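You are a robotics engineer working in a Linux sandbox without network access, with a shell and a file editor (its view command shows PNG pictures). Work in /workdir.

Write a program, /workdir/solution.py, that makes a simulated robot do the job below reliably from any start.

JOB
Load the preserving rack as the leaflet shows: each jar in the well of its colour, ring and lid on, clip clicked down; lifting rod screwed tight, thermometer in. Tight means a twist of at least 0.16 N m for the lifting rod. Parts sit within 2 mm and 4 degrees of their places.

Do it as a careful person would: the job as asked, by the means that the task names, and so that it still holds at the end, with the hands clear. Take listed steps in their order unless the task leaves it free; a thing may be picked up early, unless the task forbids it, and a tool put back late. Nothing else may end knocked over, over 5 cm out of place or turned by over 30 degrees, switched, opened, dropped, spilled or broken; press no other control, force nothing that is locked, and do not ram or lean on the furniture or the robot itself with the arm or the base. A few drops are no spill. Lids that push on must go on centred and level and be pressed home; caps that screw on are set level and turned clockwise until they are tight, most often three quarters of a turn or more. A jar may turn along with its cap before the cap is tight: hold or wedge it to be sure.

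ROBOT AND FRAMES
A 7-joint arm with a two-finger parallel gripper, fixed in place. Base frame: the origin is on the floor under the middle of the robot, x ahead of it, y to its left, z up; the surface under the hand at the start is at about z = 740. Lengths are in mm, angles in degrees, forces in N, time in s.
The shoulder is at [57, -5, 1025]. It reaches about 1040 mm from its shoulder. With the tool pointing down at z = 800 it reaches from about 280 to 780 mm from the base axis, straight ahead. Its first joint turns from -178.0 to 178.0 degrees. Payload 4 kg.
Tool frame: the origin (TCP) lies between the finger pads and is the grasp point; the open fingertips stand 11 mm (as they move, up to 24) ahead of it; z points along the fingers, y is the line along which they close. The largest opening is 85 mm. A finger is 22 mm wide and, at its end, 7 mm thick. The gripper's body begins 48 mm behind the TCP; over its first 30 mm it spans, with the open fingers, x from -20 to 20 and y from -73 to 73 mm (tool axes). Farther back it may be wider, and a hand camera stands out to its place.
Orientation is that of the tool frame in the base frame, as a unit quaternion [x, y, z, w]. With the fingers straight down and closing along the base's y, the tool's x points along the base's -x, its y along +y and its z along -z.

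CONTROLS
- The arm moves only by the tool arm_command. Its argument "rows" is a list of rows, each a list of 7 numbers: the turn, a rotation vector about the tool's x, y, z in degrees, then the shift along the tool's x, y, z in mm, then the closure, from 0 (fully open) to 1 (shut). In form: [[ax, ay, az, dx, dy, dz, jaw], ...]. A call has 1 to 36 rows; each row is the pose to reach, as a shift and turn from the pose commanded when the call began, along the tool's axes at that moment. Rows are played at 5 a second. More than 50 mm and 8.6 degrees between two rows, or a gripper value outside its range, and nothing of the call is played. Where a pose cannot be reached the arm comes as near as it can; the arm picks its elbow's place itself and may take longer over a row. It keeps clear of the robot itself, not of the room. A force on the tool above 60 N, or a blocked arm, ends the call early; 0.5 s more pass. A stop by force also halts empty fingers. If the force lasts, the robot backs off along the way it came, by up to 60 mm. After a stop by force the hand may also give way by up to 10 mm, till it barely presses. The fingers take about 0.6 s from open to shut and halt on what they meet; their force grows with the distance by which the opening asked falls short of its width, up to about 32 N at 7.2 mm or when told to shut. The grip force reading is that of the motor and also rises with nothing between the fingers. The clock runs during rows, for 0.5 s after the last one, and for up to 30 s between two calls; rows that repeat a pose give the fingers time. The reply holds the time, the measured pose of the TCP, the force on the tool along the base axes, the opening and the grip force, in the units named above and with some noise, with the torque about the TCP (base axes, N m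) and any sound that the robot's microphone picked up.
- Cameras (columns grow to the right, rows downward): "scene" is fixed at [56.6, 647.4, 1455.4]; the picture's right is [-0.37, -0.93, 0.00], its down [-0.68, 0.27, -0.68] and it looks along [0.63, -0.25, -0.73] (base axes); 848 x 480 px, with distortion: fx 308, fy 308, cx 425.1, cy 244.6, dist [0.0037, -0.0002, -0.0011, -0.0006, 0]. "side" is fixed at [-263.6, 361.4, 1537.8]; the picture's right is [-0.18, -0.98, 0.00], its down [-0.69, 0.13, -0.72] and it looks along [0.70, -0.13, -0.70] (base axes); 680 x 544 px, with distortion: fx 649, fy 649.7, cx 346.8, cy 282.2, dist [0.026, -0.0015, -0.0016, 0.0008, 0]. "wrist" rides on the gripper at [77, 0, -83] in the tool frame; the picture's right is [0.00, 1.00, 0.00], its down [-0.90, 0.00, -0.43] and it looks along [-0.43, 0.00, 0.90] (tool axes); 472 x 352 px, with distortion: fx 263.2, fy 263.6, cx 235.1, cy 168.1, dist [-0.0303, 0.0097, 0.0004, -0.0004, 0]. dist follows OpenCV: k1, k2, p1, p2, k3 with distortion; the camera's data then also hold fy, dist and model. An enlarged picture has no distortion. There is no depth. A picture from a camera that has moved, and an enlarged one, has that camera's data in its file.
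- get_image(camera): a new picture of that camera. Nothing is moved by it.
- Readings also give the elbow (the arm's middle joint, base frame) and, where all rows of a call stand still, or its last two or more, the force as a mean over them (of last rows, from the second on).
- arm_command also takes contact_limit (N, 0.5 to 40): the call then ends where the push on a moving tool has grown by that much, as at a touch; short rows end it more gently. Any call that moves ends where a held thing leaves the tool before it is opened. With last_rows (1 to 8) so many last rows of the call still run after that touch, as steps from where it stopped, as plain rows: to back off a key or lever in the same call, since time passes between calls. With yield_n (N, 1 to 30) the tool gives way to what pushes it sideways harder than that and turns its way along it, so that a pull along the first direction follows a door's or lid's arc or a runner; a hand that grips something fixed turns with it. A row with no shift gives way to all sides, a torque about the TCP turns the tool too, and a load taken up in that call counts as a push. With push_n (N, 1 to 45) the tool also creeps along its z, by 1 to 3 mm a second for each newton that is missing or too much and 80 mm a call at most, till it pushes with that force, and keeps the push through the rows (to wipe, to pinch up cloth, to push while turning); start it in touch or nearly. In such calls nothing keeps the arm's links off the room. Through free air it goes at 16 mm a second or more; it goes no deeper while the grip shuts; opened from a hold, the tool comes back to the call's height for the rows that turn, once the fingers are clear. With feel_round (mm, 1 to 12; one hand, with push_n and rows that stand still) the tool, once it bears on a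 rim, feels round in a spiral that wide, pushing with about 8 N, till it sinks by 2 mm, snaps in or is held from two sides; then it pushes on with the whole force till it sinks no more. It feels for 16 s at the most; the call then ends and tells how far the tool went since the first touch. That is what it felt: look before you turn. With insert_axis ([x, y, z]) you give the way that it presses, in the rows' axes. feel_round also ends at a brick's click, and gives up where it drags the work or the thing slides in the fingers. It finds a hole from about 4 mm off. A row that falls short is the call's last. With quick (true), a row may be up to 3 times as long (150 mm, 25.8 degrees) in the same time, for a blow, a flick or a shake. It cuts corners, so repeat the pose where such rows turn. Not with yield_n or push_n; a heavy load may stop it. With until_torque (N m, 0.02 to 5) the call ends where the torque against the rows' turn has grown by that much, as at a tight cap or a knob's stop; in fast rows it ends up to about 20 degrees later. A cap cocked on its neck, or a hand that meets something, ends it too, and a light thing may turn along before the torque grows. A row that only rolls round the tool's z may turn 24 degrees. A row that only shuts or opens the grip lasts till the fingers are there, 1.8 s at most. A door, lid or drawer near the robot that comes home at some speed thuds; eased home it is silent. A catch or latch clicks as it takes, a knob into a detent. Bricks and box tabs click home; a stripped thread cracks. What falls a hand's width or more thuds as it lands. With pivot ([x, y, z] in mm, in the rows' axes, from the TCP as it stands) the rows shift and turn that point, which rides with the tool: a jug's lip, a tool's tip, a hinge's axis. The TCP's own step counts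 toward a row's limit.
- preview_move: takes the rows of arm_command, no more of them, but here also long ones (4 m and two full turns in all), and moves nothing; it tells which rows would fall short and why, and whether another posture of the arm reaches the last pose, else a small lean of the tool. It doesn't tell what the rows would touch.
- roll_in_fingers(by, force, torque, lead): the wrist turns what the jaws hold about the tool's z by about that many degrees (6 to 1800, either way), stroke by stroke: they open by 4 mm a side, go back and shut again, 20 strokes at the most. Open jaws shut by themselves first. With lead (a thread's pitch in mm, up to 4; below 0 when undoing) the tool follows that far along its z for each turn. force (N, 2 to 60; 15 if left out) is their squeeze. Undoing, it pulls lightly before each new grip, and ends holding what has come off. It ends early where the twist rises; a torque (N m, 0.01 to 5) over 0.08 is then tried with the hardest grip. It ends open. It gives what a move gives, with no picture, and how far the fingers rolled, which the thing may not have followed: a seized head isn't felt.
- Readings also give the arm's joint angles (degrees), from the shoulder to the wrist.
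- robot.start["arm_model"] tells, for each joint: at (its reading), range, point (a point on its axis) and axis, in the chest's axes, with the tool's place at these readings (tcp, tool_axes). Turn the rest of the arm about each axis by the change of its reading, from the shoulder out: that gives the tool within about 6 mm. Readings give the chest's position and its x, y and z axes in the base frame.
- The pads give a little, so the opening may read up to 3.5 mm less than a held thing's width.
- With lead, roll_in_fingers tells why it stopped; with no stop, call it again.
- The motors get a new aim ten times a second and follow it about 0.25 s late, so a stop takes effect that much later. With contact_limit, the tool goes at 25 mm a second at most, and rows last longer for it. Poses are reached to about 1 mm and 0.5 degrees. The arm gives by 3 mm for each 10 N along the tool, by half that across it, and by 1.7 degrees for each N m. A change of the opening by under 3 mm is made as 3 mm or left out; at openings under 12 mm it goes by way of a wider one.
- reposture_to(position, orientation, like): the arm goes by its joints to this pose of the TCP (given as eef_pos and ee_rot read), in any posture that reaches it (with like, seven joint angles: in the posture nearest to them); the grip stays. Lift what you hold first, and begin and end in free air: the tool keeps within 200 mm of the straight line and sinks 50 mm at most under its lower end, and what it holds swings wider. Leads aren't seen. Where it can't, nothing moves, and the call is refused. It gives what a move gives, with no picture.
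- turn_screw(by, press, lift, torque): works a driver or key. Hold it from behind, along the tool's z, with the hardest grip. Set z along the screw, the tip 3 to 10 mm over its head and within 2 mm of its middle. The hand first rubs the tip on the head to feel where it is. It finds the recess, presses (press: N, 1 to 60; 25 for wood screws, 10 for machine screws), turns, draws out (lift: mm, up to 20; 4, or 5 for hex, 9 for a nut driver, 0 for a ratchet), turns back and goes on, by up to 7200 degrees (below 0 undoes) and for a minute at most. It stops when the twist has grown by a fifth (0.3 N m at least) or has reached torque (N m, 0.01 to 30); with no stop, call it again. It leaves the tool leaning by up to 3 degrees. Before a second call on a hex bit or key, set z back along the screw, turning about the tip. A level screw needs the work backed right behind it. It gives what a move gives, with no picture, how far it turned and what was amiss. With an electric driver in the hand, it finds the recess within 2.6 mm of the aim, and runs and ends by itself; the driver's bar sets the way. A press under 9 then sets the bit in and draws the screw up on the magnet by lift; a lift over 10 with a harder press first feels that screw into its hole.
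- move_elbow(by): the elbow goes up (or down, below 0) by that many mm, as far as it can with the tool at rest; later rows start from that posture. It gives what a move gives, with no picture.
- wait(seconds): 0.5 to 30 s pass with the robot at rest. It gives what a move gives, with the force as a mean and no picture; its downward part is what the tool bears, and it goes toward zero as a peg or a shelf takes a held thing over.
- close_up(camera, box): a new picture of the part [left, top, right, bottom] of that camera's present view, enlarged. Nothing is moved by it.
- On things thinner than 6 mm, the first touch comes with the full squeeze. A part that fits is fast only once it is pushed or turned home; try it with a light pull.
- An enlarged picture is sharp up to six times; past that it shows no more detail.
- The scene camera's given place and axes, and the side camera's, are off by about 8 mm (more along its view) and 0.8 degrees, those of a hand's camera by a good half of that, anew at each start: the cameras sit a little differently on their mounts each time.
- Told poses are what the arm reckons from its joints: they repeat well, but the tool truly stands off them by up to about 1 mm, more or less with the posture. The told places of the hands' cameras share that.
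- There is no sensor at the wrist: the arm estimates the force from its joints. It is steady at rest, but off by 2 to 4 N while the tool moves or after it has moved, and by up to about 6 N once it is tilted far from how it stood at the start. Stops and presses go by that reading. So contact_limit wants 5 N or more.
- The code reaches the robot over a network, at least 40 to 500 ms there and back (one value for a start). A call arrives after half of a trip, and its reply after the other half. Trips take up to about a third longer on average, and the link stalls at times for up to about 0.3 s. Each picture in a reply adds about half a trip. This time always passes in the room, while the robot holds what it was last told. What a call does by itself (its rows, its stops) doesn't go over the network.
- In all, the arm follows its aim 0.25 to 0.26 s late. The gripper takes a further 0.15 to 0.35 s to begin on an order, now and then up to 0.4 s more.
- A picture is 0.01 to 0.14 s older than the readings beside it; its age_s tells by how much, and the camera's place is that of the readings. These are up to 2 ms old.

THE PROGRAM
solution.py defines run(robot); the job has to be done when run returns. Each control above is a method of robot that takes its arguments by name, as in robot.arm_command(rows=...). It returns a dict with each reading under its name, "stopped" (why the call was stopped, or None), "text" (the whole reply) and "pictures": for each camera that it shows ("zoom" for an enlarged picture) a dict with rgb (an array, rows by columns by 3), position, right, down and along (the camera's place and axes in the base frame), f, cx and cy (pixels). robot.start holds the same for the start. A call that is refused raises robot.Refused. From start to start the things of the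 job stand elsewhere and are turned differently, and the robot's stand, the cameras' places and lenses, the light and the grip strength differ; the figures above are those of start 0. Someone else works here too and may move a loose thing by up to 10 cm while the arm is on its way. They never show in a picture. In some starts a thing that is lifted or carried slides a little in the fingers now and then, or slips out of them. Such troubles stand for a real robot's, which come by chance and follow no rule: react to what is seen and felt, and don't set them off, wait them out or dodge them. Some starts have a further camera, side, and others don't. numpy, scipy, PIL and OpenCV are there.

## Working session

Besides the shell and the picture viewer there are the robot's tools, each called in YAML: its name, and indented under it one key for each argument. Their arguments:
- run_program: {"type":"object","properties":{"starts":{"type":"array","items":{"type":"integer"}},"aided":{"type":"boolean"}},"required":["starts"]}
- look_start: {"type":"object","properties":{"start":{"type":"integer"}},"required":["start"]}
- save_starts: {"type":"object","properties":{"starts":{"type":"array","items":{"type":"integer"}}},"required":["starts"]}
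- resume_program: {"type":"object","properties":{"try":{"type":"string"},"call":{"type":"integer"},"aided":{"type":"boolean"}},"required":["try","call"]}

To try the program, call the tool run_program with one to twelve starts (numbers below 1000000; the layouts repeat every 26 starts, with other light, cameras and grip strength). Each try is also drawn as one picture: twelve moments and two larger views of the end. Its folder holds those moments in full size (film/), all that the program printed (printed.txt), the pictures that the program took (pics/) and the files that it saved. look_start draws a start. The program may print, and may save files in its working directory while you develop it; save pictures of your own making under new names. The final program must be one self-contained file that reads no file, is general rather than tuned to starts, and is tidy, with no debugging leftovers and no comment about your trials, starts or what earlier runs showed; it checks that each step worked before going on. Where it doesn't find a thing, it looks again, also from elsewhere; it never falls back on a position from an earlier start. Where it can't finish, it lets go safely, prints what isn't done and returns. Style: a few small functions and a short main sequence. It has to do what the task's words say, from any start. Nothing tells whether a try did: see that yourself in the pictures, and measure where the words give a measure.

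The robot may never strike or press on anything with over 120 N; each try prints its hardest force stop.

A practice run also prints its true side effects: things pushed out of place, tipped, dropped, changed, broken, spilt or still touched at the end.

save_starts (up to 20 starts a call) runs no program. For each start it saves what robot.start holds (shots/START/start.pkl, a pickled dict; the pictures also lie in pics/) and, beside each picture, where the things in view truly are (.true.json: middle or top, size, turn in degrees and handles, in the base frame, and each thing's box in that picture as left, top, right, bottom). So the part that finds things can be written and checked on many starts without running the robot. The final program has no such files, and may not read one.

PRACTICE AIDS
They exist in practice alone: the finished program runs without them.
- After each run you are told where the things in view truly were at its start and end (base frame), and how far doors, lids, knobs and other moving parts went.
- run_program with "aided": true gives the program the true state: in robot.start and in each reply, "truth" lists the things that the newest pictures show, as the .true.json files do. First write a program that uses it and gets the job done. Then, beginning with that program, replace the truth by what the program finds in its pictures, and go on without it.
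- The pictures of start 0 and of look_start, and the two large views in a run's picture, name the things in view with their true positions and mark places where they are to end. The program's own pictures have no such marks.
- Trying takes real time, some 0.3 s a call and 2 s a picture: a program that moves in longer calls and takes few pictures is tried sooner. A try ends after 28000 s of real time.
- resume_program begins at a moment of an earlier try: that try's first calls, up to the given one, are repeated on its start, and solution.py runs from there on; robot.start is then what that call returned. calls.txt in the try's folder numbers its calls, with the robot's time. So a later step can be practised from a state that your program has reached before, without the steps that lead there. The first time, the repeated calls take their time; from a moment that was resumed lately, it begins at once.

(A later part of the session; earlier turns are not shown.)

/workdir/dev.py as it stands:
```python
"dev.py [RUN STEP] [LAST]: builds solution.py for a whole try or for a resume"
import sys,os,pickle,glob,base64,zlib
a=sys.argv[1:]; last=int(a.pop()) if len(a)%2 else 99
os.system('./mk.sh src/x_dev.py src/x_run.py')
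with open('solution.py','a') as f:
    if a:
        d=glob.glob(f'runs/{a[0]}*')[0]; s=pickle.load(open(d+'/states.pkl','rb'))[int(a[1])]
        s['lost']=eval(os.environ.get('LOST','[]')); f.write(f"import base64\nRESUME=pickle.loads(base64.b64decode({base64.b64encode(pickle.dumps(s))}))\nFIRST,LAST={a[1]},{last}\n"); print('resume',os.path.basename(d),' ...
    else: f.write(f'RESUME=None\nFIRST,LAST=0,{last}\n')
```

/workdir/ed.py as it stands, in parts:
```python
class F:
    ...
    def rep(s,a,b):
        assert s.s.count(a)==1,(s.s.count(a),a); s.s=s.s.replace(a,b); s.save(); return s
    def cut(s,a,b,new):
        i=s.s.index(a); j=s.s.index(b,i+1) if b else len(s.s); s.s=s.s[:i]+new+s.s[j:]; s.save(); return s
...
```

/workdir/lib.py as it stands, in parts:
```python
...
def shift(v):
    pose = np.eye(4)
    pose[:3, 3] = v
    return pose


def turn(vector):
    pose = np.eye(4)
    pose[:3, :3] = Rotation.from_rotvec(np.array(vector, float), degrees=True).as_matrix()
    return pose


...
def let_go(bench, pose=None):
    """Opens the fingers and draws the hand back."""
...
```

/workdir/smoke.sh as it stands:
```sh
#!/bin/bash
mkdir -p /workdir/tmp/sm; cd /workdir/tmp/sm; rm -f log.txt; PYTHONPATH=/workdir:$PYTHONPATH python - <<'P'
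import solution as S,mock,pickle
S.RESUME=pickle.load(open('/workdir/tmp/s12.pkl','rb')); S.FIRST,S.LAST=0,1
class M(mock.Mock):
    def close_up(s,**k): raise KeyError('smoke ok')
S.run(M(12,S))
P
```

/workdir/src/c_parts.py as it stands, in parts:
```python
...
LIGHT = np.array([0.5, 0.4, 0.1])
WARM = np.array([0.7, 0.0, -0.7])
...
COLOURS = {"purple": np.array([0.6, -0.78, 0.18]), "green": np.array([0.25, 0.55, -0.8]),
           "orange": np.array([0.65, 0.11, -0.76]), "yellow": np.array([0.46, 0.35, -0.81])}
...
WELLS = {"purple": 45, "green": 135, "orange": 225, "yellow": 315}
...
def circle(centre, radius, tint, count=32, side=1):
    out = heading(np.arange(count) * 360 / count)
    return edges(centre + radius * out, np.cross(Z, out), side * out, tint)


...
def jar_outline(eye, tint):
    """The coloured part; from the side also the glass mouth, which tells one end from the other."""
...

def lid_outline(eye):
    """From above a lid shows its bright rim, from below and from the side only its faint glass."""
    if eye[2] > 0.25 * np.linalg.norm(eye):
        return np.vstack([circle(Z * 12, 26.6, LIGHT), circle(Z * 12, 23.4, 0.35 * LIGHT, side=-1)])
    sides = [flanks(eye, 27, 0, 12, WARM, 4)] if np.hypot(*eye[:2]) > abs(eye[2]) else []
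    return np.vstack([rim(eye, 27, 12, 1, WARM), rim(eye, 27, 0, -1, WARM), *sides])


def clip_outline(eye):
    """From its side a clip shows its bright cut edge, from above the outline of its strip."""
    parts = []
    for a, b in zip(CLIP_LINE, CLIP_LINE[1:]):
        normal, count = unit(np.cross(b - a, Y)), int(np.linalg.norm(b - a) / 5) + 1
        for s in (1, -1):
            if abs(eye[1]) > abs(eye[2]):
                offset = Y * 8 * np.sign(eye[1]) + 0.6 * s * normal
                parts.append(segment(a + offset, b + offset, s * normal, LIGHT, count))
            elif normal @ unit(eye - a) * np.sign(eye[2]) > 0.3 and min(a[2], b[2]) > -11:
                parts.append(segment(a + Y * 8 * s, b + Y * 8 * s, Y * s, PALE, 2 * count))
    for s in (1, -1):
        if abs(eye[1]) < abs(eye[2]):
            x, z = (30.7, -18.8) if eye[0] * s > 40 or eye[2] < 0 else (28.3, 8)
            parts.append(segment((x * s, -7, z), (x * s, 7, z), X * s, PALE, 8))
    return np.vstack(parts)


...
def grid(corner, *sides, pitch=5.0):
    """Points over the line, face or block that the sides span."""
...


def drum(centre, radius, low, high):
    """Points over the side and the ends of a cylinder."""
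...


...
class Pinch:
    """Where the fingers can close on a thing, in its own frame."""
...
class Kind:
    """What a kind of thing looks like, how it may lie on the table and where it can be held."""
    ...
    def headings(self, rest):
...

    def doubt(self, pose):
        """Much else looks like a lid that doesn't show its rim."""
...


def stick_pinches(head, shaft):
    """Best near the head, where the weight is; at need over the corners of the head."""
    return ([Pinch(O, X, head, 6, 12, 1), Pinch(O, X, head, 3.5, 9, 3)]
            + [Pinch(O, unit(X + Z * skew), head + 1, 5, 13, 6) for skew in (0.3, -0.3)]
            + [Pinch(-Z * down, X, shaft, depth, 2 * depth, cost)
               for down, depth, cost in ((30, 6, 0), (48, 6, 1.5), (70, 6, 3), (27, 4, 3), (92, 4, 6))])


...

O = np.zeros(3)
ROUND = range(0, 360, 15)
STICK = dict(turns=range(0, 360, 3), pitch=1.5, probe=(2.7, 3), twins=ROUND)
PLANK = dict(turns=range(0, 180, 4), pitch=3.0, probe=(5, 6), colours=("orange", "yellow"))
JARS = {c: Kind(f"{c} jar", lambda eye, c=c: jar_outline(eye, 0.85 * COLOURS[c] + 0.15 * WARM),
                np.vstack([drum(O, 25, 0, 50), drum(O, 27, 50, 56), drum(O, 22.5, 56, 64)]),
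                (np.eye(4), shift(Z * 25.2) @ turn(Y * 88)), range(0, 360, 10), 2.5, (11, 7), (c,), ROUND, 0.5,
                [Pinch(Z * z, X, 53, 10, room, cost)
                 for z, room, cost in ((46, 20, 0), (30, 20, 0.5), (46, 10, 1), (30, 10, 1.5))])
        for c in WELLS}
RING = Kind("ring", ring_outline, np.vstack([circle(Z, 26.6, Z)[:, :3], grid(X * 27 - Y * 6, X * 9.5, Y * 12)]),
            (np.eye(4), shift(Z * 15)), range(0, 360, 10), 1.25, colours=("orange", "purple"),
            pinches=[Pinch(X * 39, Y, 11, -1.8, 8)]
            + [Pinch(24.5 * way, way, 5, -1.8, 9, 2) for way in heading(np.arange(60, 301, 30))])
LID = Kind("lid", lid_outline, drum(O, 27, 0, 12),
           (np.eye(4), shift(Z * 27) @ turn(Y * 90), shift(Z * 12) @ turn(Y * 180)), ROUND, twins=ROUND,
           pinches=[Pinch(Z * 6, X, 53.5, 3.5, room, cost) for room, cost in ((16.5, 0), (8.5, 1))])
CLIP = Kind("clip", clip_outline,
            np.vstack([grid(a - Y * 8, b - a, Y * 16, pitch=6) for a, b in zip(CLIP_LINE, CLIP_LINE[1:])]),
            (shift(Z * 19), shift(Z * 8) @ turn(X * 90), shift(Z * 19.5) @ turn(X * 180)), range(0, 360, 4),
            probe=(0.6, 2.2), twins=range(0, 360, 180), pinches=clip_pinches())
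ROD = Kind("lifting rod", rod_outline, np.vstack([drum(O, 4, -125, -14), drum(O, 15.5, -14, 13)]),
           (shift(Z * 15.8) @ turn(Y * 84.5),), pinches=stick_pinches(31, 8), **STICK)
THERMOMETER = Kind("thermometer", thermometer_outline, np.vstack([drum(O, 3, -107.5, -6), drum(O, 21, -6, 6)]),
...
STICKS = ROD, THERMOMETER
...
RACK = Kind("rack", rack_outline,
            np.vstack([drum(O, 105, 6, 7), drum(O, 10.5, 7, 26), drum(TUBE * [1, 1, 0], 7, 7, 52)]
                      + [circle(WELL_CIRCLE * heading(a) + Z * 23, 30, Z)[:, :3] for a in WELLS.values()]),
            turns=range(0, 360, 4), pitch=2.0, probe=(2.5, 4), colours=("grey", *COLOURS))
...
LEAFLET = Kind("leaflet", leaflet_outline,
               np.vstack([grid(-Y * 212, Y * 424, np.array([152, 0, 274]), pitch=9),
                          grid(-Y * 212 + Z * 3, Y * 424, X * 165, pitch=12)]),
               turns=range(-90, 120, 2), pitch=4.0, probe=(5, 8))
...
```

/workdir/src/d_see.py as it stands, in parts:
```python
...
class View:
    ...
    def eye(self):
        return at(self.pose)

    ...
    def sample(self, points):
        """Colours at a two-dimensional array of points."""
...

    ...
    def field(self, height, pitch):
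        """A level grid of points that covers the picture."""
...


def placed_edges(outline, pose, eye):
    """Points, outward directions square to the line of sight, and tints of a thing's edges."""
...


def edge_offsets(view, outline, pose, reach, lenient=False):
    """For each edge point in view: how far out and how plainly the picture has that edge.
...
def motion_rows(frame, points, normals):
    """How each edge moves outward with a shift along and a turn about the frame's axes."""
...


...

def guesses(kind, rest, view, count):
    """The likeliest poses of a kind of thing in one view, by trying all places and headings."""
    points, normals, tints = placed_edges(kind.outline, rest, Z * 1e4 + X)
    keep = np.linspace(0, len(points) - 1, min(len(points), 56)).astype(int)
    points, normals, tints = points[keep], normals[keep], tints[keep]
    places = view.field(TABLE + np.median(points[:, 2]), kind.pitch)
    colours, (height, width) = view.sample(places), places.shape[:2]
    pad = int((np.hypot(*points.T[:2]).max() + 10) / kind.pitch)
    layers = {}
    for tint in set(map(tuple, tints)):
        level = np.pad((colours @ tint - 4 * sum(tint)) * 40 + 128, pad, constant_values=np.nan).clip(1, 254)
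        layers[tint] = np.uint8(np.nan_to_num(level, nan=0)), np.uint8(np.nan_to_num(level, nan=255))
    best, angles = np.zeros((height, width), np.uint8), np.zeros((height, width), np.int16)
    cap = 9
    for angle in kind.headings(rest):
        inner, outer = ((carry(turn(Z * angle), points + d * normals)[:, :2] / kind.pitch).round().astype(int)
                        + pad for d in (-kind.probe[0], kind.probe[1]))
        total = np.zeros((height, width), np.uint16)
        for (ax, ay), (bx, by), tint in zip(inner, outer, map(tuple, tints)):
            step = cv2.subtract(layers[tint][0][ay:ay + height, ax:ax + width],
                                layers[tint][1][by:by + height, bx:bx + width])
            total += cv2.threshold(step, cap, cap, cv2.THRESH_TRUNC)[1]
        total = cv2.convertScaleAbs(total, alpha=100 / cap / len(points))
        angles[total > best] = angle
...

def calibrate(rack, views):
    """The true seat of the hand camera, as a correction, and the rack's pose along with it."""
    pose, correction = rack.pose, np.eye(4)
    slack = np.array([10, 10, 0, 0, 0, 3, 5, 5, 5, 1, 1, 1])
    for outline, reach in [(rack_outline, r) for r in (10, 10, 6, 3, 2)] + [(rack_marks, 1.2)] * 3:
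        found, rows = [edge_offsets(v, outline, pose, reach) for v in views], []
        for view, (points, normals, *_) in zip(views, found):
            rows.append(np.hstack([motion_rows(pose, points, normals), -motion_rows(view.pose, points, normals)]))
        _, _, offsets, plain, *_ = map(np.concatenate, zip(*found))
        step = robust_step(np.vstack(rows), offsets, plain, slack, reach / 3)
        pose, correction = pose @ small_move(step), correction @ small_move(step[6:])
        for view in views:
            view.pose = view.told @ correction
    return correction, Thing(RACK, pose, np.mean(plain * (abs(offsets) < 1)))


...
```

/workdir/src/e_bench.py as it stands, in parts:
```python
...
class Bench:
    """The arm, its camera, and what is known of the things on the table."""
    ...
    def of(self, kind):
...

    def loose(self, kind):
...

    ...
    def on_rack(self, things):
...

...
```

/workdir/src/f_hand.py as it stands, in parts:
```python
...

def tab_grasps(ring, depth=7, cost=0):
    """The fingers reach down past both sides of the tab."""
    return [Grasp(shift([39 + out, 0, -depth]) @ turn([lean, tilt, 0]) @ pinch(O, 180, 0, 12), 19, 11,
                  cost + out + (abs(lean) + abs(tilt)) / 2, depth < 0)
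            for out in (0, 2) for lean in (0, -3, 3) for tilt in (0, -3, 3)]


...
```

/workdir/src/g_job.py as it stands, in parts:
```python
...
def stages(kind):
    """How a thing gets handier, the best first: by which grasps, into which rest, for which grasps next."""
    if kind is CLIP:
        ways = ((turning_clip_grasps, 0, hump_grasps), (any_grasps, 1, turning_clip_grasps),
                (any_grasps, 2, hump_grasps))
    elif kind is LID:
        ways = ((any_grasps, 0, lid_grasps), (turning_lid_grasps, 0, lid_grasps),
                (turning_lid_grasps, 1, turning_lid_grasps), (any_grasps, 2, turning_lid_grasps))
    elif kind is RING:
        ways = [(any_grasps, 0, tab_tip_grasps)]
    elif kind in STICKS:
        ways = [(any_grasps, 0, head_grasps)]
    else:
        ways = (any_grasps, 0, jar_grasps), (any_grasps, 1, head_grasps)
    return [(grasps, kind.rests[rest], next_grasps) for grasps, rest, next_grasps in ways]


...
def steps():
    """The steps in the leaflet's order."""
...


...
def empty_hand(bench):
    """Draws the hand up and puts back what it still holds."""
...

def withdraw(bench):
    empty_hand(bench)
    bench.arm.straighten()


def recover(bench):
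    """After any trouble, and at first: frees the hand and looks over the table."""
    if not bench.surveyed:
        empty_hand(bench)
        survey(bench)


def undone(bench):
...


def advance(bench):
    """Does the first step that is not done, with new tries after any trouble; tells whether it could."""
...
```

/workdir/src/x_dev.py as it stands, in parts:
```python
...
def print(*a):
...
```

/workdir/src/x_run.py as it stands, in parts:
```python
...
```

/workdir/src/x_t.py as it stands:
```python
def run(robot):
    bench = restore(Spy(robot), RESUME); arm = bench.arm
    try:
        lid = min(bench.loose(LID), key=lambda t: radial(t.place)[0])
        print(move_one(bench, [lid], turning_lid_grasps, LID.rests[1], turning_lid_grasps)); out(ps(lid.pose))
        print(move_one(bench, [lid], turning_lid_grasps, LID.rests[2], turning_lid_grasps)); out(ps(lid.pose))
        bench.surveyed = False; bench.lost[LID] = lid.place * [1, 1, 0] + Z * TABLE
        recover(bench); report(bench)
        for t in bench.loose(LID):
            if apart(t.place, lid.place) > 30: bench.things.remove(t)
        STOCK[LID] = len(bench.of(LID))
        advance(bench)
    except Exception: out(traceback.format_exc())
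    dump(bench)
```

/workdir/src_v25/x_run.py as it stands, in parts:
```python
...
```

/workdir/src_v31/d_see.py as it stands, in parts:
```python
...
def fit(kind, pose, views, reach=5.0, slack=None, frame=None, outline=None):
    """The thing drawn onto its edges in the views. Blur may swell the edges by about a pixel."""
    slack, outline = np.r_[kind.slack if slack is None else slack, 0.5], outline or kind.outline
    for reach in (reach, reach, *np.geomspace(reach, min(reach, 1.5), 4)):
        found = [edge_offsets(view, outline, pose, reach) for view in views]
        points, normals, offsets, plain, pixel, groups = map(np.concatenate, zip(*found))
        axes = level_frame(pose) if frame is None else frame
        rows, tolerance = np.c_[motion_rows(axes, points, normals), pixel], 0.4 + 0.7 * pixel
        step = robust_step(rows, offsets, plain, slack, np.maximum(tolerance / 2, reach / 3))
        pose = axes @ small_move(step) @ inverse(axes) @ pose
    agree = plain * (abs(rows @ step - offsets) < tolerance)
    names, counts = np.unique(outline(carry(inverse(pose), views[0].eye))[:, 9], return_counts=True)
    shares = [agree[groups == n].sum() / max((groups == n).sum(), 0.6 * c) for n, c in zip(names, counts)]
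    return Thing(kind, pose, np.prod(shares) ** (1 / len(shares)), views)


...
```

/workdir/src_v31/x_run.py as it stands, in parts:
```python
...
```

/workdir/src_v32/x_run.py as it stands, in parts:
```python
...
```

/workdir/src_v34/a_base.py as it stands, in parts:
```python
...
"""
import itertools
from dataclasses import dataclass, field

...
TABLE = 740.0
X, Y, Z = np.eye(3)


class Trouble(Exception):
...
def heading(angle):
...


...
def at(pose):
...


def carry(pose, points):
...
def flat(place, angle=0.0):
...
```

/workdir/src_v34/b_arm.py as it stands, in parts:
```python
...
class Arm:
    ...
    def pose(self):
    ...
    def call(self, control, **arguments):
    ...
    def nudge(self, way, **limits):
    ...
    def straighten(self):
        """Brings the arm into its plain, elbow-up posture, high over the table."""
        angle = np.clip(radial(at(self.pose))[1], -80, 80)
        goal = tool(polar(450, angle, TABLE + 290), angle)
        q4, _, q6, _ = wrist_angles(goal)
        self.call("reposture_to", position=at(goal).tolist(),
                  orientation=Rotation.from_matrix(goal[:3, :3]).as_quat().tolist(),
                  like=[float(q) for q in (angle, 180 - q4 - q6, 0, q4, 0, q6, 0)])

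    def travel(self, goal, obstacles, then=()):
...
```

```bash
cd /workdir; diff src_v34/c_parts.py src/c_parts.py; diff src_v34/d_see.py src/d_see.py; diff src_v34/f_hand.py src/f_hand.py; sed -n 1,25p src_v34/g_job.py
```

```text
80c80,84
<     return np.vstack([circle(Z * 12, 26.6, LIGHT), circle(Z * 12, 23.4, 1.01 * LIGHT, side=-1)])
---
>     """From above a lid shows its bright rim, from below and from the side only its faint glass."""
>     if eye[2] > 0.25 * np.linalg.norm(eye):
>         return np.vstack([circle(Z * 12, 26.6, LIGHT), circle(Z * 12, 23.4, 0.35 * LIGHT, side=-1)])
>     sides = [flanks(eye, 27, 0, 12, WARM, 4)] if np.hypot(*eye[:2]) > abs(eye[2]) else []
>     return np.vstack([rim(eye, 27, 12, 1, WARM), rim(eye, 27, 0, -1, WARM), *sides])
101a106,108
>     """From above, a standing rod shows only its knob."""
>     if eye[2] > 2 * np.hypot(*eye[:2]):
>         return circle(Z * 3, 15.4, BLACK)
178c185,189
<         return range(1) if self.twins is ROUND and rest[2, 2] > 0.9 else self.turns
---
>         return range(1) if self.twins is ROUND and abs(rest[2, 2]) > 0.9 else self.turns
> 
>     def doubt(self, pose):
>         """Much else looks like a lid that doesn't show its rim."""
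>         return 0.32 * (self is LID and pose[2, 2] < 0.7)
182,185c193,197
<     """Best near the head, where the weight is."""
<     return [Pinch(O, X, head, 6, 12, 1), Pinch(O, X, head, 3.5, 9, 3)] + [
<         Pinch(-Z * down, X, shaft, depth, 2 * depth, cost)
<         for down, depth, cost in ((30, 6, 0), (48, 6, 1.5), (70, 6, 3), (27, 4, 3), (92, 4, 6))]
---
>     """Best near the head, where the weight is; at need over the corners of the head."""
>     return ([Pinch(O, X, head, 6, 12, 1), Pinch(O, X, head, 3.5, 9, 3)]
>             + [Pinch(O, unit(X + Z * skew), head + 1, 5, 13, 6) for skew in (0.3, -0.3)]
>             + [Pinch(-Z * down, X, shaft, depth, 2 * depth, cost)
>                for down, depth, cost in ((30, 6, 0), (48, 6, 1.5), (70, 6, 3), (27, 4, 3), (92, 4, 6))])
211c223,224
< LID = Kind("lid", lid_outline, drum(O, 27, 0, 12), turns=ROUND, twins=ROUND,
---
> LID = Kind("lid", lid_outline, drum(O, 27, 0, 12),
>            (np.eye(4), shift(Z * 27) @ turn(Y * 90), shift(Z * 12) @ turn(Y * 180)), ROUND, twins=ROUND,
221a235
> HOLES = {ROD: (Z * 26, 6), THERMOMETER: (TUBE, 45)}          # a stick's hole in the rack: mouth and depth
245c259
<     seated: bool = False
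---
>     seated: tuple = ()                  # the step by which it came onto the rack
216c216
< def locate(kind, views, allowed, count, astray=False, lifts=(0,)):
---
> def locate(kind, views, allowed, count, astray=False, lifts=(0,), likely=()):
224c224
<     for _, pose in sorted(hints, key=lambda g: -g[0]):
---
>     for pose in [*likely, *(pose for _, pose in sorted(hints, key=lambda g: 100 * kind.doubt(g[1]) - g[0]))]:
232c232,233
<                 found[-1].match -= doubt
---
>                 found[-1].match -= doubt + kind.doubt(pose)
>             level.match -= kind.doubt(pose)
44a45,50
> def turning_lid_grasps(_):
>     """Aslant from either face, so that the same hand holds a lid lying flat and standing on its edge."""
>     return [Grasp(about(Z * 6, turn(X * flip)) @ pinch(Z * 1.5, facing, 45, 54), 70, 53.5, 3)
>             for flip in (0, 180) for facing in ROUND]
> 
> 


# ---------------------------------------------------------------- getting hold of the parts

def stages(kind):
    """How a thing gets handier, the best first: by which grasps, into which rest, for which grasps next."""
    if kind is CLIP:
        return [(turning_clip_grasps, kind.rests[0], hump_grasps), (any_grasps, kind.rests[1], turning_clip_grasps),
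                (any_grasps, kind.rests[2], hump_grasps)]
    then = {RING: [tab_tip_grasps], LID: [lid_grasps], ROD: [head_grasps], THERMOMETER: [head_grasps]}
    return [(any_grasps, rest, grasps) for rest, grasps in zip(kind.rests, then.get(kind, [jar_grasps, head_grasps]))]


def lay_aside(bench, things):
    return any(move_one(bench, things, *stage) for stage in stages(things[0].kind))


def rake_in(bench, thing):
    """Draws a low thing over free table toward the robot; tells whether it could."""
    others = cKDTree(bench.obstacles(thing))
    for way in 80 * heading(radial(thing.place)[1] + np.array([180, 150, 210, 120, 240])):
        swept = np.vstack([thing.points + way * share for share in (0.25, 0.5, 0.75, 1)])
        if others.query(swept)[0].min() > 5 and bench.on_table(thing.place + 1.5 * way):
            choice = handiest(bench, [thing], lambda t: rake_grasps(t, way), lambda t: [shift(way) @ t.pose])
            if choice:
```

```bash
cd /workdir; python - <<'E'
from ed import F
f=F('c_parts.py')
f.cut('def lid_outline','def clip_outline','''def lid_outline(eye):
    return np.vstack([circle(Z * 12, 26.6, LIGHT), circle(Z * 12, 23.4, 1.01 * LIGHT, side=-1)])


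''')
f.cut('''        return range(1) if self.twins is ROUND and abs''','def stick_pinches','''        return range(1) if self.twins is ROUND and rest[2, 2] > 0.9 else self.turns


''')
f.rep('''drum(O, 27, 0, 12),
           (np.eye(4), shift(Z * 27) @ turn(Y * 90), shift(Z * 12) @ turn(Y * 180)), ROUND, twins=ROUND,''','''drum(O, 27, 0, 12), twins=ROUND,''')
f=F('d_see.py')
f.rep("key=lambda g: 100 * kind.doubt(g[1]) - g[0])","key=lambda g: -g[0])")
f.rep('''doubt + kind.doubt(pose)
            level.match -= kind.doubt(pose)
''','''doubt
''')
f=F('f_hand.py')
f.cut('def turning_lid_grasps','def tab_grasps','')
f=F('g_job.py')
f.cut('''    elif kind is LID:''','''    elif kind is RING''','''    elif kind is LID:
        ways = [(any_grasps, 0, lid_grasps)]
''')
E
./mk.sh; python t19.py 034_start37 "lifting rod" 1235 1255 435,280 | head -3; LOST="[('lifting rod',435,280)]" python dev.py 034_start37 16; ./lg.sh 034_start37 1150 1175 | cut -c1-200
```

```text
6 views 9 s
0.69 [435.4 280.4 888.4] axis [-0.  0.  1.] x [ 0.71  0.71 -0.  ] 3
0.24 [427.4 360.6 755.8] axis [-0.67  0.74  0.1 ] x [-0.06  0.07 -1.  ] 4
resume 034_start37 call 957
[1150] arm_ [531.7, 79.2, 879.3] F [1.2, 1.7, 1.3] w 31.6 row 1: TOUCH 
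[1150] lower [478 9 877 39 -7 -99] err [-0.1 0.3 2.7] [0.1 0.2 0.1]
[1152] regauge #260 lifting rod m 0.69 d [0 -0.1 0 ] [0.4 0.4 -0.3] [531.6 88.3 876.9] yaw 89.8 tilt 0.8 
[1156] INJECT lifting rod ['deliver', 'bring'] 14 14 from [434.8 280.6 910.9] yaw 119.7 tilt 0.4
[1156] !! seat_rod: the lifting rod did not arrive
[1158] repo [425.3, 262.8, 1030.5] F [-0.5, -0.6, 0.0] w 0.0 [34.5, 20.2, -1.5, 84.5, 0.6, 75.1, -0.6]
```

resume_program:
  try: "034_start37"
  call: 1157
  aided: true

```text
start 37: the program crashed; ended at 1447 s after 0 calls; force stops 0; side effects: none; picture: runs/036_start37/film.png
truly, at the start (base frame, mm): preserving rack middle [434.0, 280.0, 766.0], turned -45.0 degrees; green baby food jar middle [236.0, 308.0, 772.0], turned -51.0 degrees; rubber sealing ring middle [281.0, 568.0, 756.0], turned 41.0 degrees; glass jar lid middle [545.0, 40.0, 746.0], turned -101.0 degrees; orange baby food jar middle [200.0, 397.0, 772.0], turned 3.0 degrees; rubber sealing ring middle [343.0, 496.0, 756.0], turned 41.0 degrees; glass jar lid middle [705.0, -111.0, 746.0], turned 114.0 degrees; yellow baby food jar middle [109.0, 527.0, 772.0], turned -11.0 degrees; rubber sealing ring middle [346.0, 624.0, 756.0], turned 41.0 degrees; glass jar lid middle [522.0, 154.0, 746.0], turned -128.0 degrees; purple baby food jar middle [301.0, 359.0, 772.0], turned -45.0 degrees; rubber sealing ring middle [408.0, 552.0, 756.0], turned 41.0 degrees; glass jar lid middle [780.0, -25.0, 746.0], turned -177.0 degrees; preserving thermometer middle [900.0, 299.0, 752.0], turned 60.0 degrees; spring clip middle [639.0, 12.0, 748.0], turned -153.0 degrees; spring clip middle [667.0, 275.0, 748.0], turned 71.0 degrees
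truly, at the end (base frame, mm): preserving rack middle [435.0, 280.0, 766.0], turned -45.0 degrees; green baby food jar middle [367.0, 281.0, 779.0], turned -80.0 degrees; rubber sealing ring middle [438.0, 351.0, 804.0], turned 135.0 degrees; glass jar lid middle [433.0, 215.0, 811.0], turned -27.0 degrees; orange baby food jar middle [434.0, 215.0, 779.0], turned -58.0 degrees; rubber sealing ring middle [363.0, 277.0, 804.0], turned -43.0 degrees; glass jar lid middle [434.0, 348.0, 811.0], turned 159.0 degrees; yellow baby food jar middle [501.0, 281.0, 779.0], turned -11.0 degrees; rubber sealing ring middle [505.0, 286.0, 804.0], turned 135.0 degrees; glass jar lid middle [367.0, 281.0, 811.0], turned -81.0 degrees; purple baby food jar middle [434.0, 347.0, 779.0], turned -110.0 degrees; rubber sealing ring middle [430.0, 210.0, 804.0], turned -46.0 degrees; glass jar lid middle [501.0, 282.0, 811.0], turned -146.0 degrees; preserving thermometer middle [900.0, 299.0, 752.0], turned 60.0 degrees; spring clip middle [434.0, 215.0, 810.0], turned 134.0 degrees; spring clip middle [367.0, 281.0, 810.0], turned 134.0 degrees
Traceback (most recent call last):
  File "solution.py", line 1791, in run
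    RNG[0] = np.random.default_rng(int(abs(sum(robot.start['eef_pos'])) * 1000 + robot.start['pictures']['wrist']['f'] * 1e4))
                                                                                 ~~~~~~~~~~~~~~~~~~~~~~~^^^^^^^^^
KeyError: 'wrist'
```

```bash
cd /workdir; sed -i "s/ + robot.start\['pictures'\]\['wrist'\]\['f'\] \* 1e4))/ + bench.lens['f'] * 1e4))/" src/x_run.py; LOST="[('lifting rod',435,280)]" python dev.py 034_start37 16; ./smoke.sh
```

```text
resume 034_start37 call 957
[3] CRASH KeyError('smoke ok')
```

resume_program:
  try: "034_start37"
  call: 1157
  aided: true

```text
start 37: the program ran to its end; ended at 1788 s after 144 calls; force stops 0; side effects: none; picture: runs/037_start37/film.png
truly, at the start (base frame, mm): preserving rack middle [434.0, 280.0, 766.0], turned -45.0 degrees; green baby food jar middle [236.0, 308.0, 772.0], turned -51.0 degrees; rubber sealing ring middle [281.0, 568.0, 756.0], turned 41.0 degrees; glass jar lid middle [545.0, 40.0, 746.0], turned -101.0 degrees; orange baby food jar middle [200.0, 397.0, 772.0], turned 3.0 degrees; rubber sealing ring middle [343.0, 496.0, 756.0], turned 41.0 degrees; glass jar lid middle [705.0, -111.0, 746.0], turned 114.0 degrees; yellow baby food jar middle [109.0, 527.0, 772.0], turned -11.0 degrees; rubber sealing ring middle [346.0, 624.0, 756.0], turned 41.0 degrees; glass jar lid middle [522.0, 154.0, 746.0], turned -128.0 degrees; purple baby food jar middle [301.0, 359.0, 772.0], turned -45.0 degrees; rubber sealing ring middle [408.0, 552.0, 756.0], turned 41.0 degrees; glass jar lid middle [780.0, -25.0, 746.0], turned -177.0 degrees; preserving thermometer middle [900.0, 299.0, 752.0], turned 60.0 degrees; spring clip middle [639.0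, 12.0, 748.0], turned -153.0 degrees; spring clip middle [667.0, 275.0, 748.0], turned 71.0 degrees
truly, at the end (base frame, mm): preserving rack middle [434.0, 280.0, 766.0], turned -45.0 degrees; green baby food jar middle [367.0, 281.0, 779.0], turned -80.0 degrees; rubber sealing ring middle [438.0, 351.0, 804.0], turned 135.0 degrees; glass jar lid middle [433.0, 215.0, 811.0], turned -27.0 degrees; orange baby food jar middle [434.0, 215.0, 779.0], turned -58.0 degrees; rubber sealing ring middle [363.0, 277.0, 804.0], turned -43.0 degrees; glass jar lid middle [434.0, 348.0, 811.0], turned 159.0 degrees; yellow baby food jar middle [501.0, 281.0, 779.0], turned -11.0 degrees; rubber sealing ring middle [505.0, 286.0, 804.0], turned 135.0 degrees; glass jar lid middle [367.0, 281.0, 811.0], turned -81.0 degrees; purple baby food jar middle [434.0, 347.0, 779.0], turned -110.0 degrees; rubber sealing ring middle [430.0, 210.0, 804.0], turned -46.0 degrees; glass jar lid middle [501.0, 282.0, 811.0], turned -146.0 degrees; preserving thermometer middle [498.0, 342.0, 803.0], turned -4.0 degrees; spring clip middle [434.0, 215.0, 810.0], turned 134.0 degrees; spring clip middle [367.0, 281.0, 810.0], turned 134.0 degrees
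```

```bash
cd /workdir; cut -c1-220 runs/037_start37/log.txt | head -60; cat > t25.py <<'E'
"lists definitions that are used nowhere else, and long lines"
import re,glob,ast
s=''.join(open(f).read() for f in sorted(glob.glob('src/[a-h]_*.py')))
t=ast.parse(s)
names=[n.name for n in ast.walk(t) if isinstance(n,(ast.FunctionDef,ast.ClassDef))]+[x.id for n in t.body if isinstance(n,ast.Assign) for y in n.targets for x in ast.walk(y) if isinstance(x,ast.Name)]
for n in names:
    if len(re.findall(r'\b'+n+r'\b',s))<2: print('unused',n)
for i,l in enumerate(s.split('\n')):
    if len(l)>110: print(len(l),l)
print(sorted([(n.end_lineno-n.lineno+1,n.name) for n in ast.walk(t) if isinstance(n,ast.FunctionDef)])[-12:])
E
python t25.py
```

```text
[957] STEP 16 seat_rod
[959]    repo [425.5, 262.2, 1030.5] F [-0.3, 0.5, 0.6] w 0.0   [34.5, 20.2, -1.5, 84.5, 0.6, 75.1, -0.4]
[1034]   found 0 13s therm 945,275,761:0.93 LACK lifting rod
[1049]   found 1 (0, 9, 20, 40, 68) 7s lifti 436,280,889:0.67 
[1054]    roll [434.5, 279.9, 893.4] F [-1.4, -0.1, 0.8] w 47.2  fingers rolled: 720.0 | strokes: 5 [64.1, 35.1, 43.4, 96.8, -28.0, 59.4, -155.0]
[1055]    roll [434.2, 280.0, 892.5] F [2.0, 2.0, -2.1] w 47.2  fingers rolled: 720.0 | strokes: 5 [65.5, 35.2, 44.5, 97.5, -27.9, 58.2, -155.6]
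[1056]    roll [434.3, 279.9, 891.2] F [-1.0, 1.8, -0.4] w 46.4 the twist at the wrist rose to the torque asked for fingers rolled: 682.0 | strokes: 6 [58.7, 32.6, 32.7, 97.3, -19.7, 55.4, -101.3]
[1058] STEP 17 seat_thermometer
[1058] approach thermometer polar [897.  19. 774. -11. -39. -51.] open 18 cost 2.9 t 170
[1061]   look_again #30 thermometer m 0.78 d [-0.9 -1.8  0. ] [-0.   0.  -0.6] [943.1 273.9 760.6] yaw -30.3 tilt 80.0 TRUE [900.0, 299.0, 752.0] yaw 60.0 tilt 80 z [721.0, 783.0]
[1061]   look_again #30 thermometer m 0.76 d [0.1 0.3 0. ] [ 0.  -0.   0.2] [943.4 274.1 760.6] yaw -30.1 tilt 80.0 
[1066]   width 6.0
[1071]    arm_ [654.8, 132.8, 774.8] F [0.8, 0.3, 1.3] w 6.0 stopped in row 2: TOUCH  
[1071]   lower [609.  13. 775. -34.   9. -92.] err [ 0.7  0.4 -0.2] [-0.2  0.  -0.1]
[1073] approach thermometer polar [606.   9. 768.  45.   1.  91.] open 58 cost 0.0 t 179
[1076]   look_again #31 thermometer m 0.86 d [0.2 2.3 0. ] [ 0.  -0.   0.6] [660.1  97.8 760.6] yaw -153.4 tilt 80.0 TRUE [650.0, 147.0, 752.0] yaw 3.0 tilt 80 z [713.0, 791.0]
[1081]   width 41.2
[1086]    arm_ [613.6, 159.7, 856.7] F [2.0, -0.7, -0.2] w 41.2 stopped in row 1: TOUCH  
[1086]   lower [576.  16. 856. -25. -24. 134.] err [ 0.5 -0.2  0.3] [-0.  -0.1 -0.2]
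[1088]   regauge #32 thermometer m 1.00 d [0.  0.1 0. ] [-0.1 -0.4  0.1] [618.7 156.5 859.1] yaw -59.8 tilt 0.4 TRUE [618.0, 156.0, 808.0] yaw 27.0 tilt 0 z [751.0, 865.0]
[1091]   rackcheck #33 n 50 plain 0.89
[1094]    arm_ [495.0, 347.9, 863.7] F [-0.9, -0.5, 0.2] w 41.2 stopped in row 3: TOUCH  
[1094]   lower [557.  39. 864. -34.   5.  81.] err [ 0.3  0.1 -0.1] [ 0.3 -0.2 -0.2]
[1101]    repo [385.3, 310.6, 1030.0] F [-0.8, -1.1, 0.5] w 58.0   [42.8, 20.3, -1.2, 84.5, 0.6, 75.2, -0.3]
[1101] real 198.21577191352844
unused Bench
unused withdraw
unused advance
111                 (np.eye(4), shift(Z * 25.2) @ turn(Y * 88)), range(0, 360, 10), 2.5, (11, 7), (c,), ROUND, 0.5,
112 RING = Kind("ring", ring_outline, np.vstack([circle(Z, 26.6, Z)[:, :3], grid(X * 27 - Y * 6, X * 9.5, Y * 12)]),
111 THERMOMETER = Kind("thermometer", thermometer_outline, np.vstack([drum(O, 3, -107.5, -6), drum(O, 21, -6, 6)]),
114     return np.hstack([normals @ frame[:3, :3], np.radians(np.cross(points - at(frame), normals)) @ frame[:3, :3]])
114             rows.append(np.hstack([motion_rows(pose, points, normals), -motion_rows(view.pose, points, normals)]))
111     bench.things = bench.of(RACK) + bench.of(LEAFLET) + [t for t in bench.on_rack(bench.things) if not t.views]
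111     others = [t for kind in (*STICKS, LID, CLIP, *JARS.values()) for t in bench.loose(kind) if t not in things]
116         tight = "rose to the torque" in arm.call("roll_in_fingers", by=720, force=15, torque=0.25, lead=1.5)["text"]
[(16, 'clip_outline'), (16, 'plan'), (16, 'screw_tight'), (16, 'wrist_angles'), (17, 'look_again'), (19, 'approach'), (20, 'slide_ring'), (21, 'survey'), (22, 'find_rack'), (23, 'edge_offsets'), (23, 'locate'), (32, 'guesses')]
```

View /workdir/runs/037_start37/film.png

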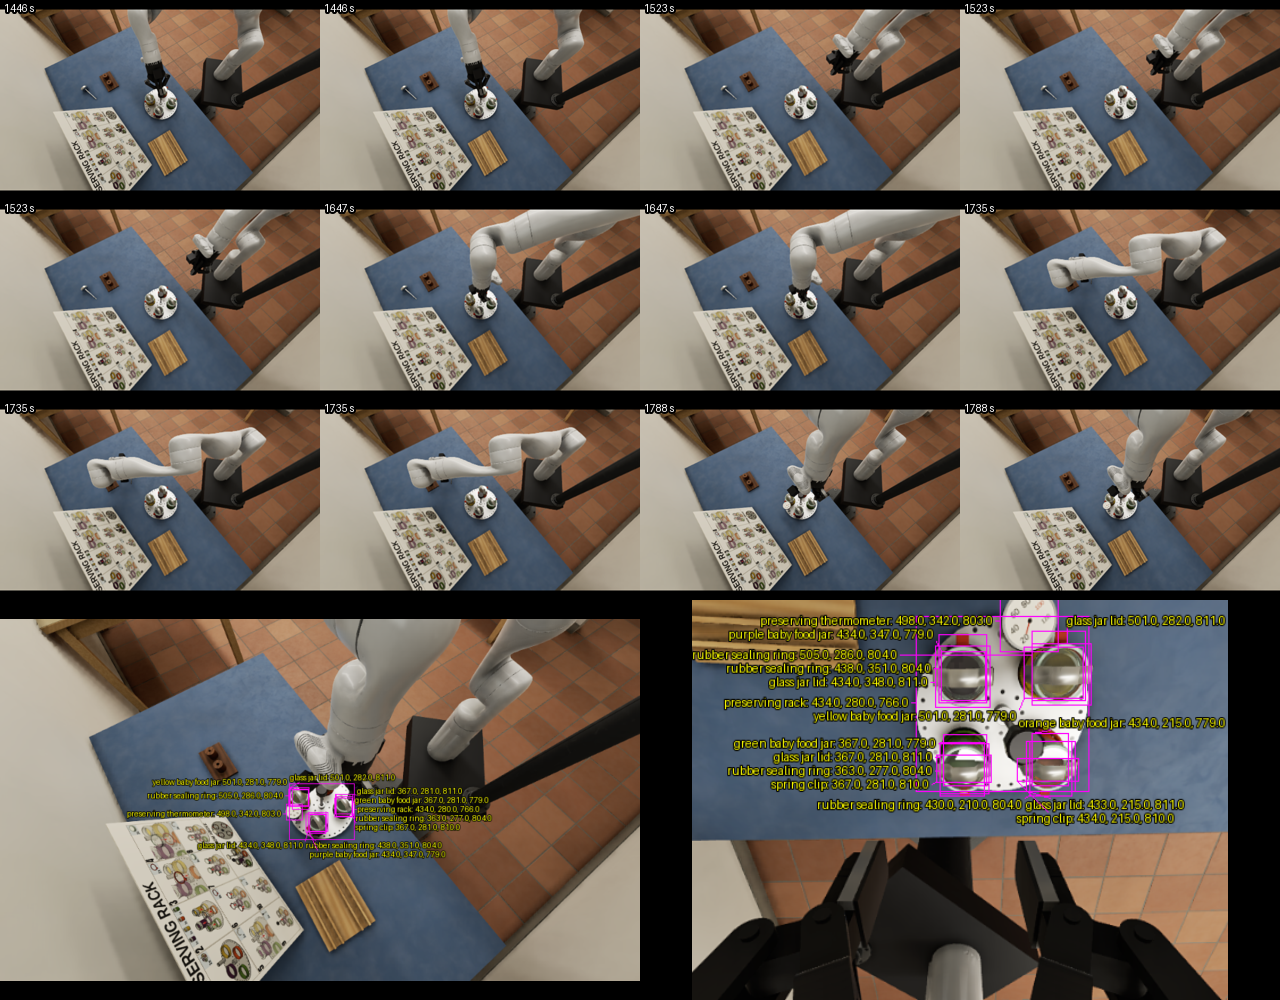

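```bash
cd /workdir; cp -r src src_v37; python - <<'E'
from ed import F
f=F('a_base.py')
f.rep("import itertools\n","import contextlib\nimport itertools\n")
f=F('b_arm.py')
f.rep('''        self.call("reposture_to", position=at(goal).tolist(),
                  orientation=Rotation.from_matrix(goal[:3, :3]).as_quat().tolist(),
                  like=[float(q) for q in (angle, 180 - q4 - q6, 0, q4, 0, q6, 0)])
''','''        with contextlib.suppress(self.robot.Refused):
            self.call("reposture_to", position=at(goal).tolist(),
                      orientation=Rotation.from_matrix(goal[:3, :3]).as_quat().tolist(),
                      like=[float(q) for q in (angle, 180 - q4 - q6, 0, q4, 0, q6, 0)])
''')
f=F('c_parts.py')
f.cut('JARS = {c:','LID = Kind','''JARS = {c: Kind(f"{c} jar", lambda eye, c=c: jar_outline(eye, 0.85 * COLOURS[c] + 0.15 * WARM),
                np.vstack([drum(O, 25, 0, 50), drum(O, 27, 50, 56), drum(O, 22.5, 56, 64)]),
                rests=(np.eye(4), shift(Z * 25.2) @ turn(Y * 88)), turns=range(0, 360, 10), pitch=2.5,
                probe=(11, 7), colours=(c,), twins=ROUND, sure=0.5,
                pinches=[Pinch(Z * z, X, 53, 10, room, cost)
                         for z, room, cost in ((46, 20, 0), (30, 20, 0.5), (46, 10, 1), (30, 10, 1.5))])
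        for c in WELLS}
RING = Kind("ring", ring_outline,
            np.vstack([circle(Z, 26.6, Z)[:, :3], grid(X * 27 - Y * 6, X * 9.5, Y * 12)]),
            rests=(np.eye(4), shift(Z * 15)), turns=range(0, 360, 10), pitch=1.25,
            colours=("orange", "purple"),
            pinches=[Pinch(X * 39, Y, 11, -1.8, 8)]
            + [Pinch(24.5 * way, way, 5, -1.8, 9, 2) for way in heading(np.arange(60, 301, 30))])
''')
f.rep('''            (shift(Z * 19), shift(Z * 8) @ turn(X * 90), shift(Z * 19.5) @ turn(X * 180)), range(0, 360, 4),
            probe=(0.6, 2.2), twins''','''            rests=(shift(Z * 19), shift(Z * 8) @ turn(X * 90), shift(Z * 19.5) @ turn(X * 180)),
            turns=range(0, 360, 4), probe=(0.6, 2.2), twins''')
f.rep("           (shift(Z * 15.8)","           rests=(shift(Z * 15.8)")
f.rep('''thermometer_outline, np.vstack([drum(O, 3, -107.5, -6), drum(O, 21, -6, 6)]),
                   (shift''','''thermometer_outline,
                   np.vstack([drum(O, 3, -107.5, -6), drum(O, 21, -6, 6)]),
                   rests=(shift''')
f.rep("O = np.zeros(3)\n","")
F('a_base.py').rep("X, Y, Z = np.eye(3)\n","X, Y, Z = np.eye(3)\nO = np.zeros(3)\n")
f=F('d_see.py')
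f.rep('''    return np.hstack([normals @ frame[:3, :3], np.radians(np.cross(points - at(frame), normals)) @ frame[:3, :3]])
''','''    levers = np.radians(np.cross(points - at(frame), normals))
    return np.hstack([normals @ frame[:3, :3], levers @ frame[:3, :3]])
''')
f.rep('''        found, rows = [edge_offsets(v, outline, pose, reach) for v in views], []
        for view, (points, normals, *_) in zip(views, found):
            rows.append(np.hstack([motion_rows(pose, points, normals), -motion_rows(view.pose, points, normals)]))
''','''        found = [edge_offsets(view, outline, pose, reach) for view in views]
        rows = [np.hstack([motion_rows(pose, points, normals), -motion_rows(view.pose, points, normals)])
                for view, (points, normals, *_) in zip(views, found)]
''')
f.cut('def guesses','def calibrate','''def tint_levels(colours, tint, pad):
    """The colours in one tint as bytes, twice: with what is unseen as darkest, and as lightest."""
    level = np.pad((colours @ tint - 4 * sum(tint)) * 40 + 128, pad, constant_values=np.nan).clip(1, 254)
    return np.uint8(np.nan_to_num(level, nan=0)), np.uint8(np.nan_to_num(level, nan=255))


def heading_scores(kind, colours, points, normals, tints, angles):
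    """For each heading, how well the edges fit at each place of a colour map, from 0 to 100."""
    height, width = colours.shape[:2]
    pad, cap = int((np.hypot(*points.T[:2]).max() + 10) / kind.pitch), 9
    levels = {tint: tint_levels(colours, tint, pad) for tint in set(map(tuple, tints))}
    for angle in angles:
        inner, outer = (np.int32((carry(turn(Z * angle), points + d * normals)[:, :2] / kind.pitch).round())
                        + pad for d in (-kind.probe[0], kind.probe[1]))
        total = np.zeros((height, width), np.uint16)
        for (ax, ay), (bx, by), tint in zip(inner, outer, map(tuple, tints)):
            step = cv2.subtract(levels[tint][0][ay:ay + height, ax:ax + width],
                                levels[tint][1][by:by + height, bx:bx + width])
            total += cv2.threshold(step, cap, cap, cv2.THRESH_TRUNC)[1]
        yield angle, cv2.convertScaleAbs(total, alpha=100 / cap / len(points))


def guesses(kind, rest, view, count):
    """The likeliest poses of a kind of thing in one view, by trying all places and headings."""
    whole = placed_edges(kind.outline, rest, Z * 1e4 + X)
    keep = np.linspace(0, len(whole[0]) - 1, min(len(whole[0]), 56)).astype(int)
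    points, normals, tints = (part[keep] for part in whole)
    places = view.field(TABLE + np.median(points[:, 2]), kind.pitch)
    best, angles = np.zeros(places.shape[:2], np.uint8), np.zeros(places.shape[:2], np.int16)
    for angle, scores in heading_scores(kind, view.sample(places), points, normals, tints, kind.headings(rest)):
        angles[scores > best] = angle
        best = cv2.max(best, scores)
    found = []
    for _ in range(count):
        _, score, _, (x, y) = cv2.minMaxLoc(best)
        if score > 45:
            found.append((score, flat(places[y, x] * [1, 1, 0] + Z * TABLE, angles[y, x]) @ rest))
        cv2.circle(best, (x, y), int(18 / kind.pitch), 0, -1)
    return found


''')
f.rep('''    for angle, scores in heading_scores(kind, view.sample(places), points, normals, tints, kind.headings(rest)):
''','''    for angle, scores in heading_scores(kind, rest, view.sample(places), points, normals, tints):
''').rep("def heading_scores(kind, colours, points, normals, tints, angles)","def heading_scores(kind, rest, colours, points, normals, tints)").rep("for angle in angles:\n        inner","for angle in kind.headings(rest):\n        inner")
f=F('e_bench.py')
f.rep('''    bench.things = bench.of(RACK) + bench.of(LEAFLET) + [t for t in bench.on_rack(bench.things) if not t.views]
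''','''    placed = [thing for thing in bench.on_rack(bench.things) if not thing.views]
    bench.things = bench.of(RACK) + bench.of(LEAFLET) + placed
''')
f=F('g_job.py')
f.rep('''    others = [t for kind in (*STICKS, LID, CLIP, *JARS.values()) for t in bench.loose(kind) if t not in things]
''','''    movable = *STICKS, LID, CLIP, *JARS.values()
    others = [t for kind in movable for t in bench.loose(kind) if t not in things]
''')
f.rep('''        tight = "rose to the torque" in arm.call("roll_in_fingers", by=720, force=15, torque=0.25, lead=1.5)["text"]
''','''        reply = arm.call("roll_in_fingers", by=720, force=15, torque=0.25, lead=1.5)
        tight = "rose to the torque" in reply["text"]
''')
f.cut('def withdraw','def recover','''def withdraw(bench):
    """Leaves the hand empty and clear; a thing that can't be put back is lowered where it is."""
    arm = bench.arm
    with contextlib.suppress(Trouble, arm.robot.Refused):
        empty_hand(bench)
    if bench.held:
        arm.nudge(Z * (TABLE - arm.pose[2, 3]), contact_limit=6)
        let_go(bench)
    arm.straighten()


''')
open('/workdir/src/h_run.py','w').write('''

def run(robot):
    bench = Bench(robot)
    for _ in range(2 * len(steps())):
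        if not (undone(bench) and advance(bench)):
            break
    withdraw(bench)
    for seat, *colour in undone(bench):
        print("Not done:", *colour, seat.__name__.removeprefix("seat_"))
''')
E
python t25.py; ./mk.sh; python t19.py 034_start37 "lifting rod" 1235 1255 435,280 | head -3; python t20.py 034_start41 | tail -30
```

```text
unused run
[(16, 'clip_outline'), (16, 'plan'), (16, 'wrist_angles'), (17, 'guesses'), (17, 'look_again'), (17, 'screw_tight'), (19, 'approach'), (20, 'slide_ring'), (22, 'find_rack'), (22, 'survey'), (23, 'edge_offsets'), (23, 'locate')]
6 views 10 s
0.69 [435.4 280.4 888.4] axis [-0.  0.  1.] x [ 0.71  0.71 -0.  ] 3
0.24 [427.4 360.6 755.8] axis [-0.67  0.74  0.1 ] x [-0.06  0.07 -1.  ] 4
034_start41 54s | pur 67 | gre 95 | ora 89 | yel 95 | lif 85 | the 90 | rin 81 | lid 91 | cli 93
```

```bash
cd /workdir; python dev.py; ./smoke.sh; grep -n "^INJECT" solution.py; df -h /workdir | tail -1
```

```text
[3] CRASH KeyError('smoke ok')
1808:INJECT = {}
/dev/vda        252G  9.4G   72G  12% /
```

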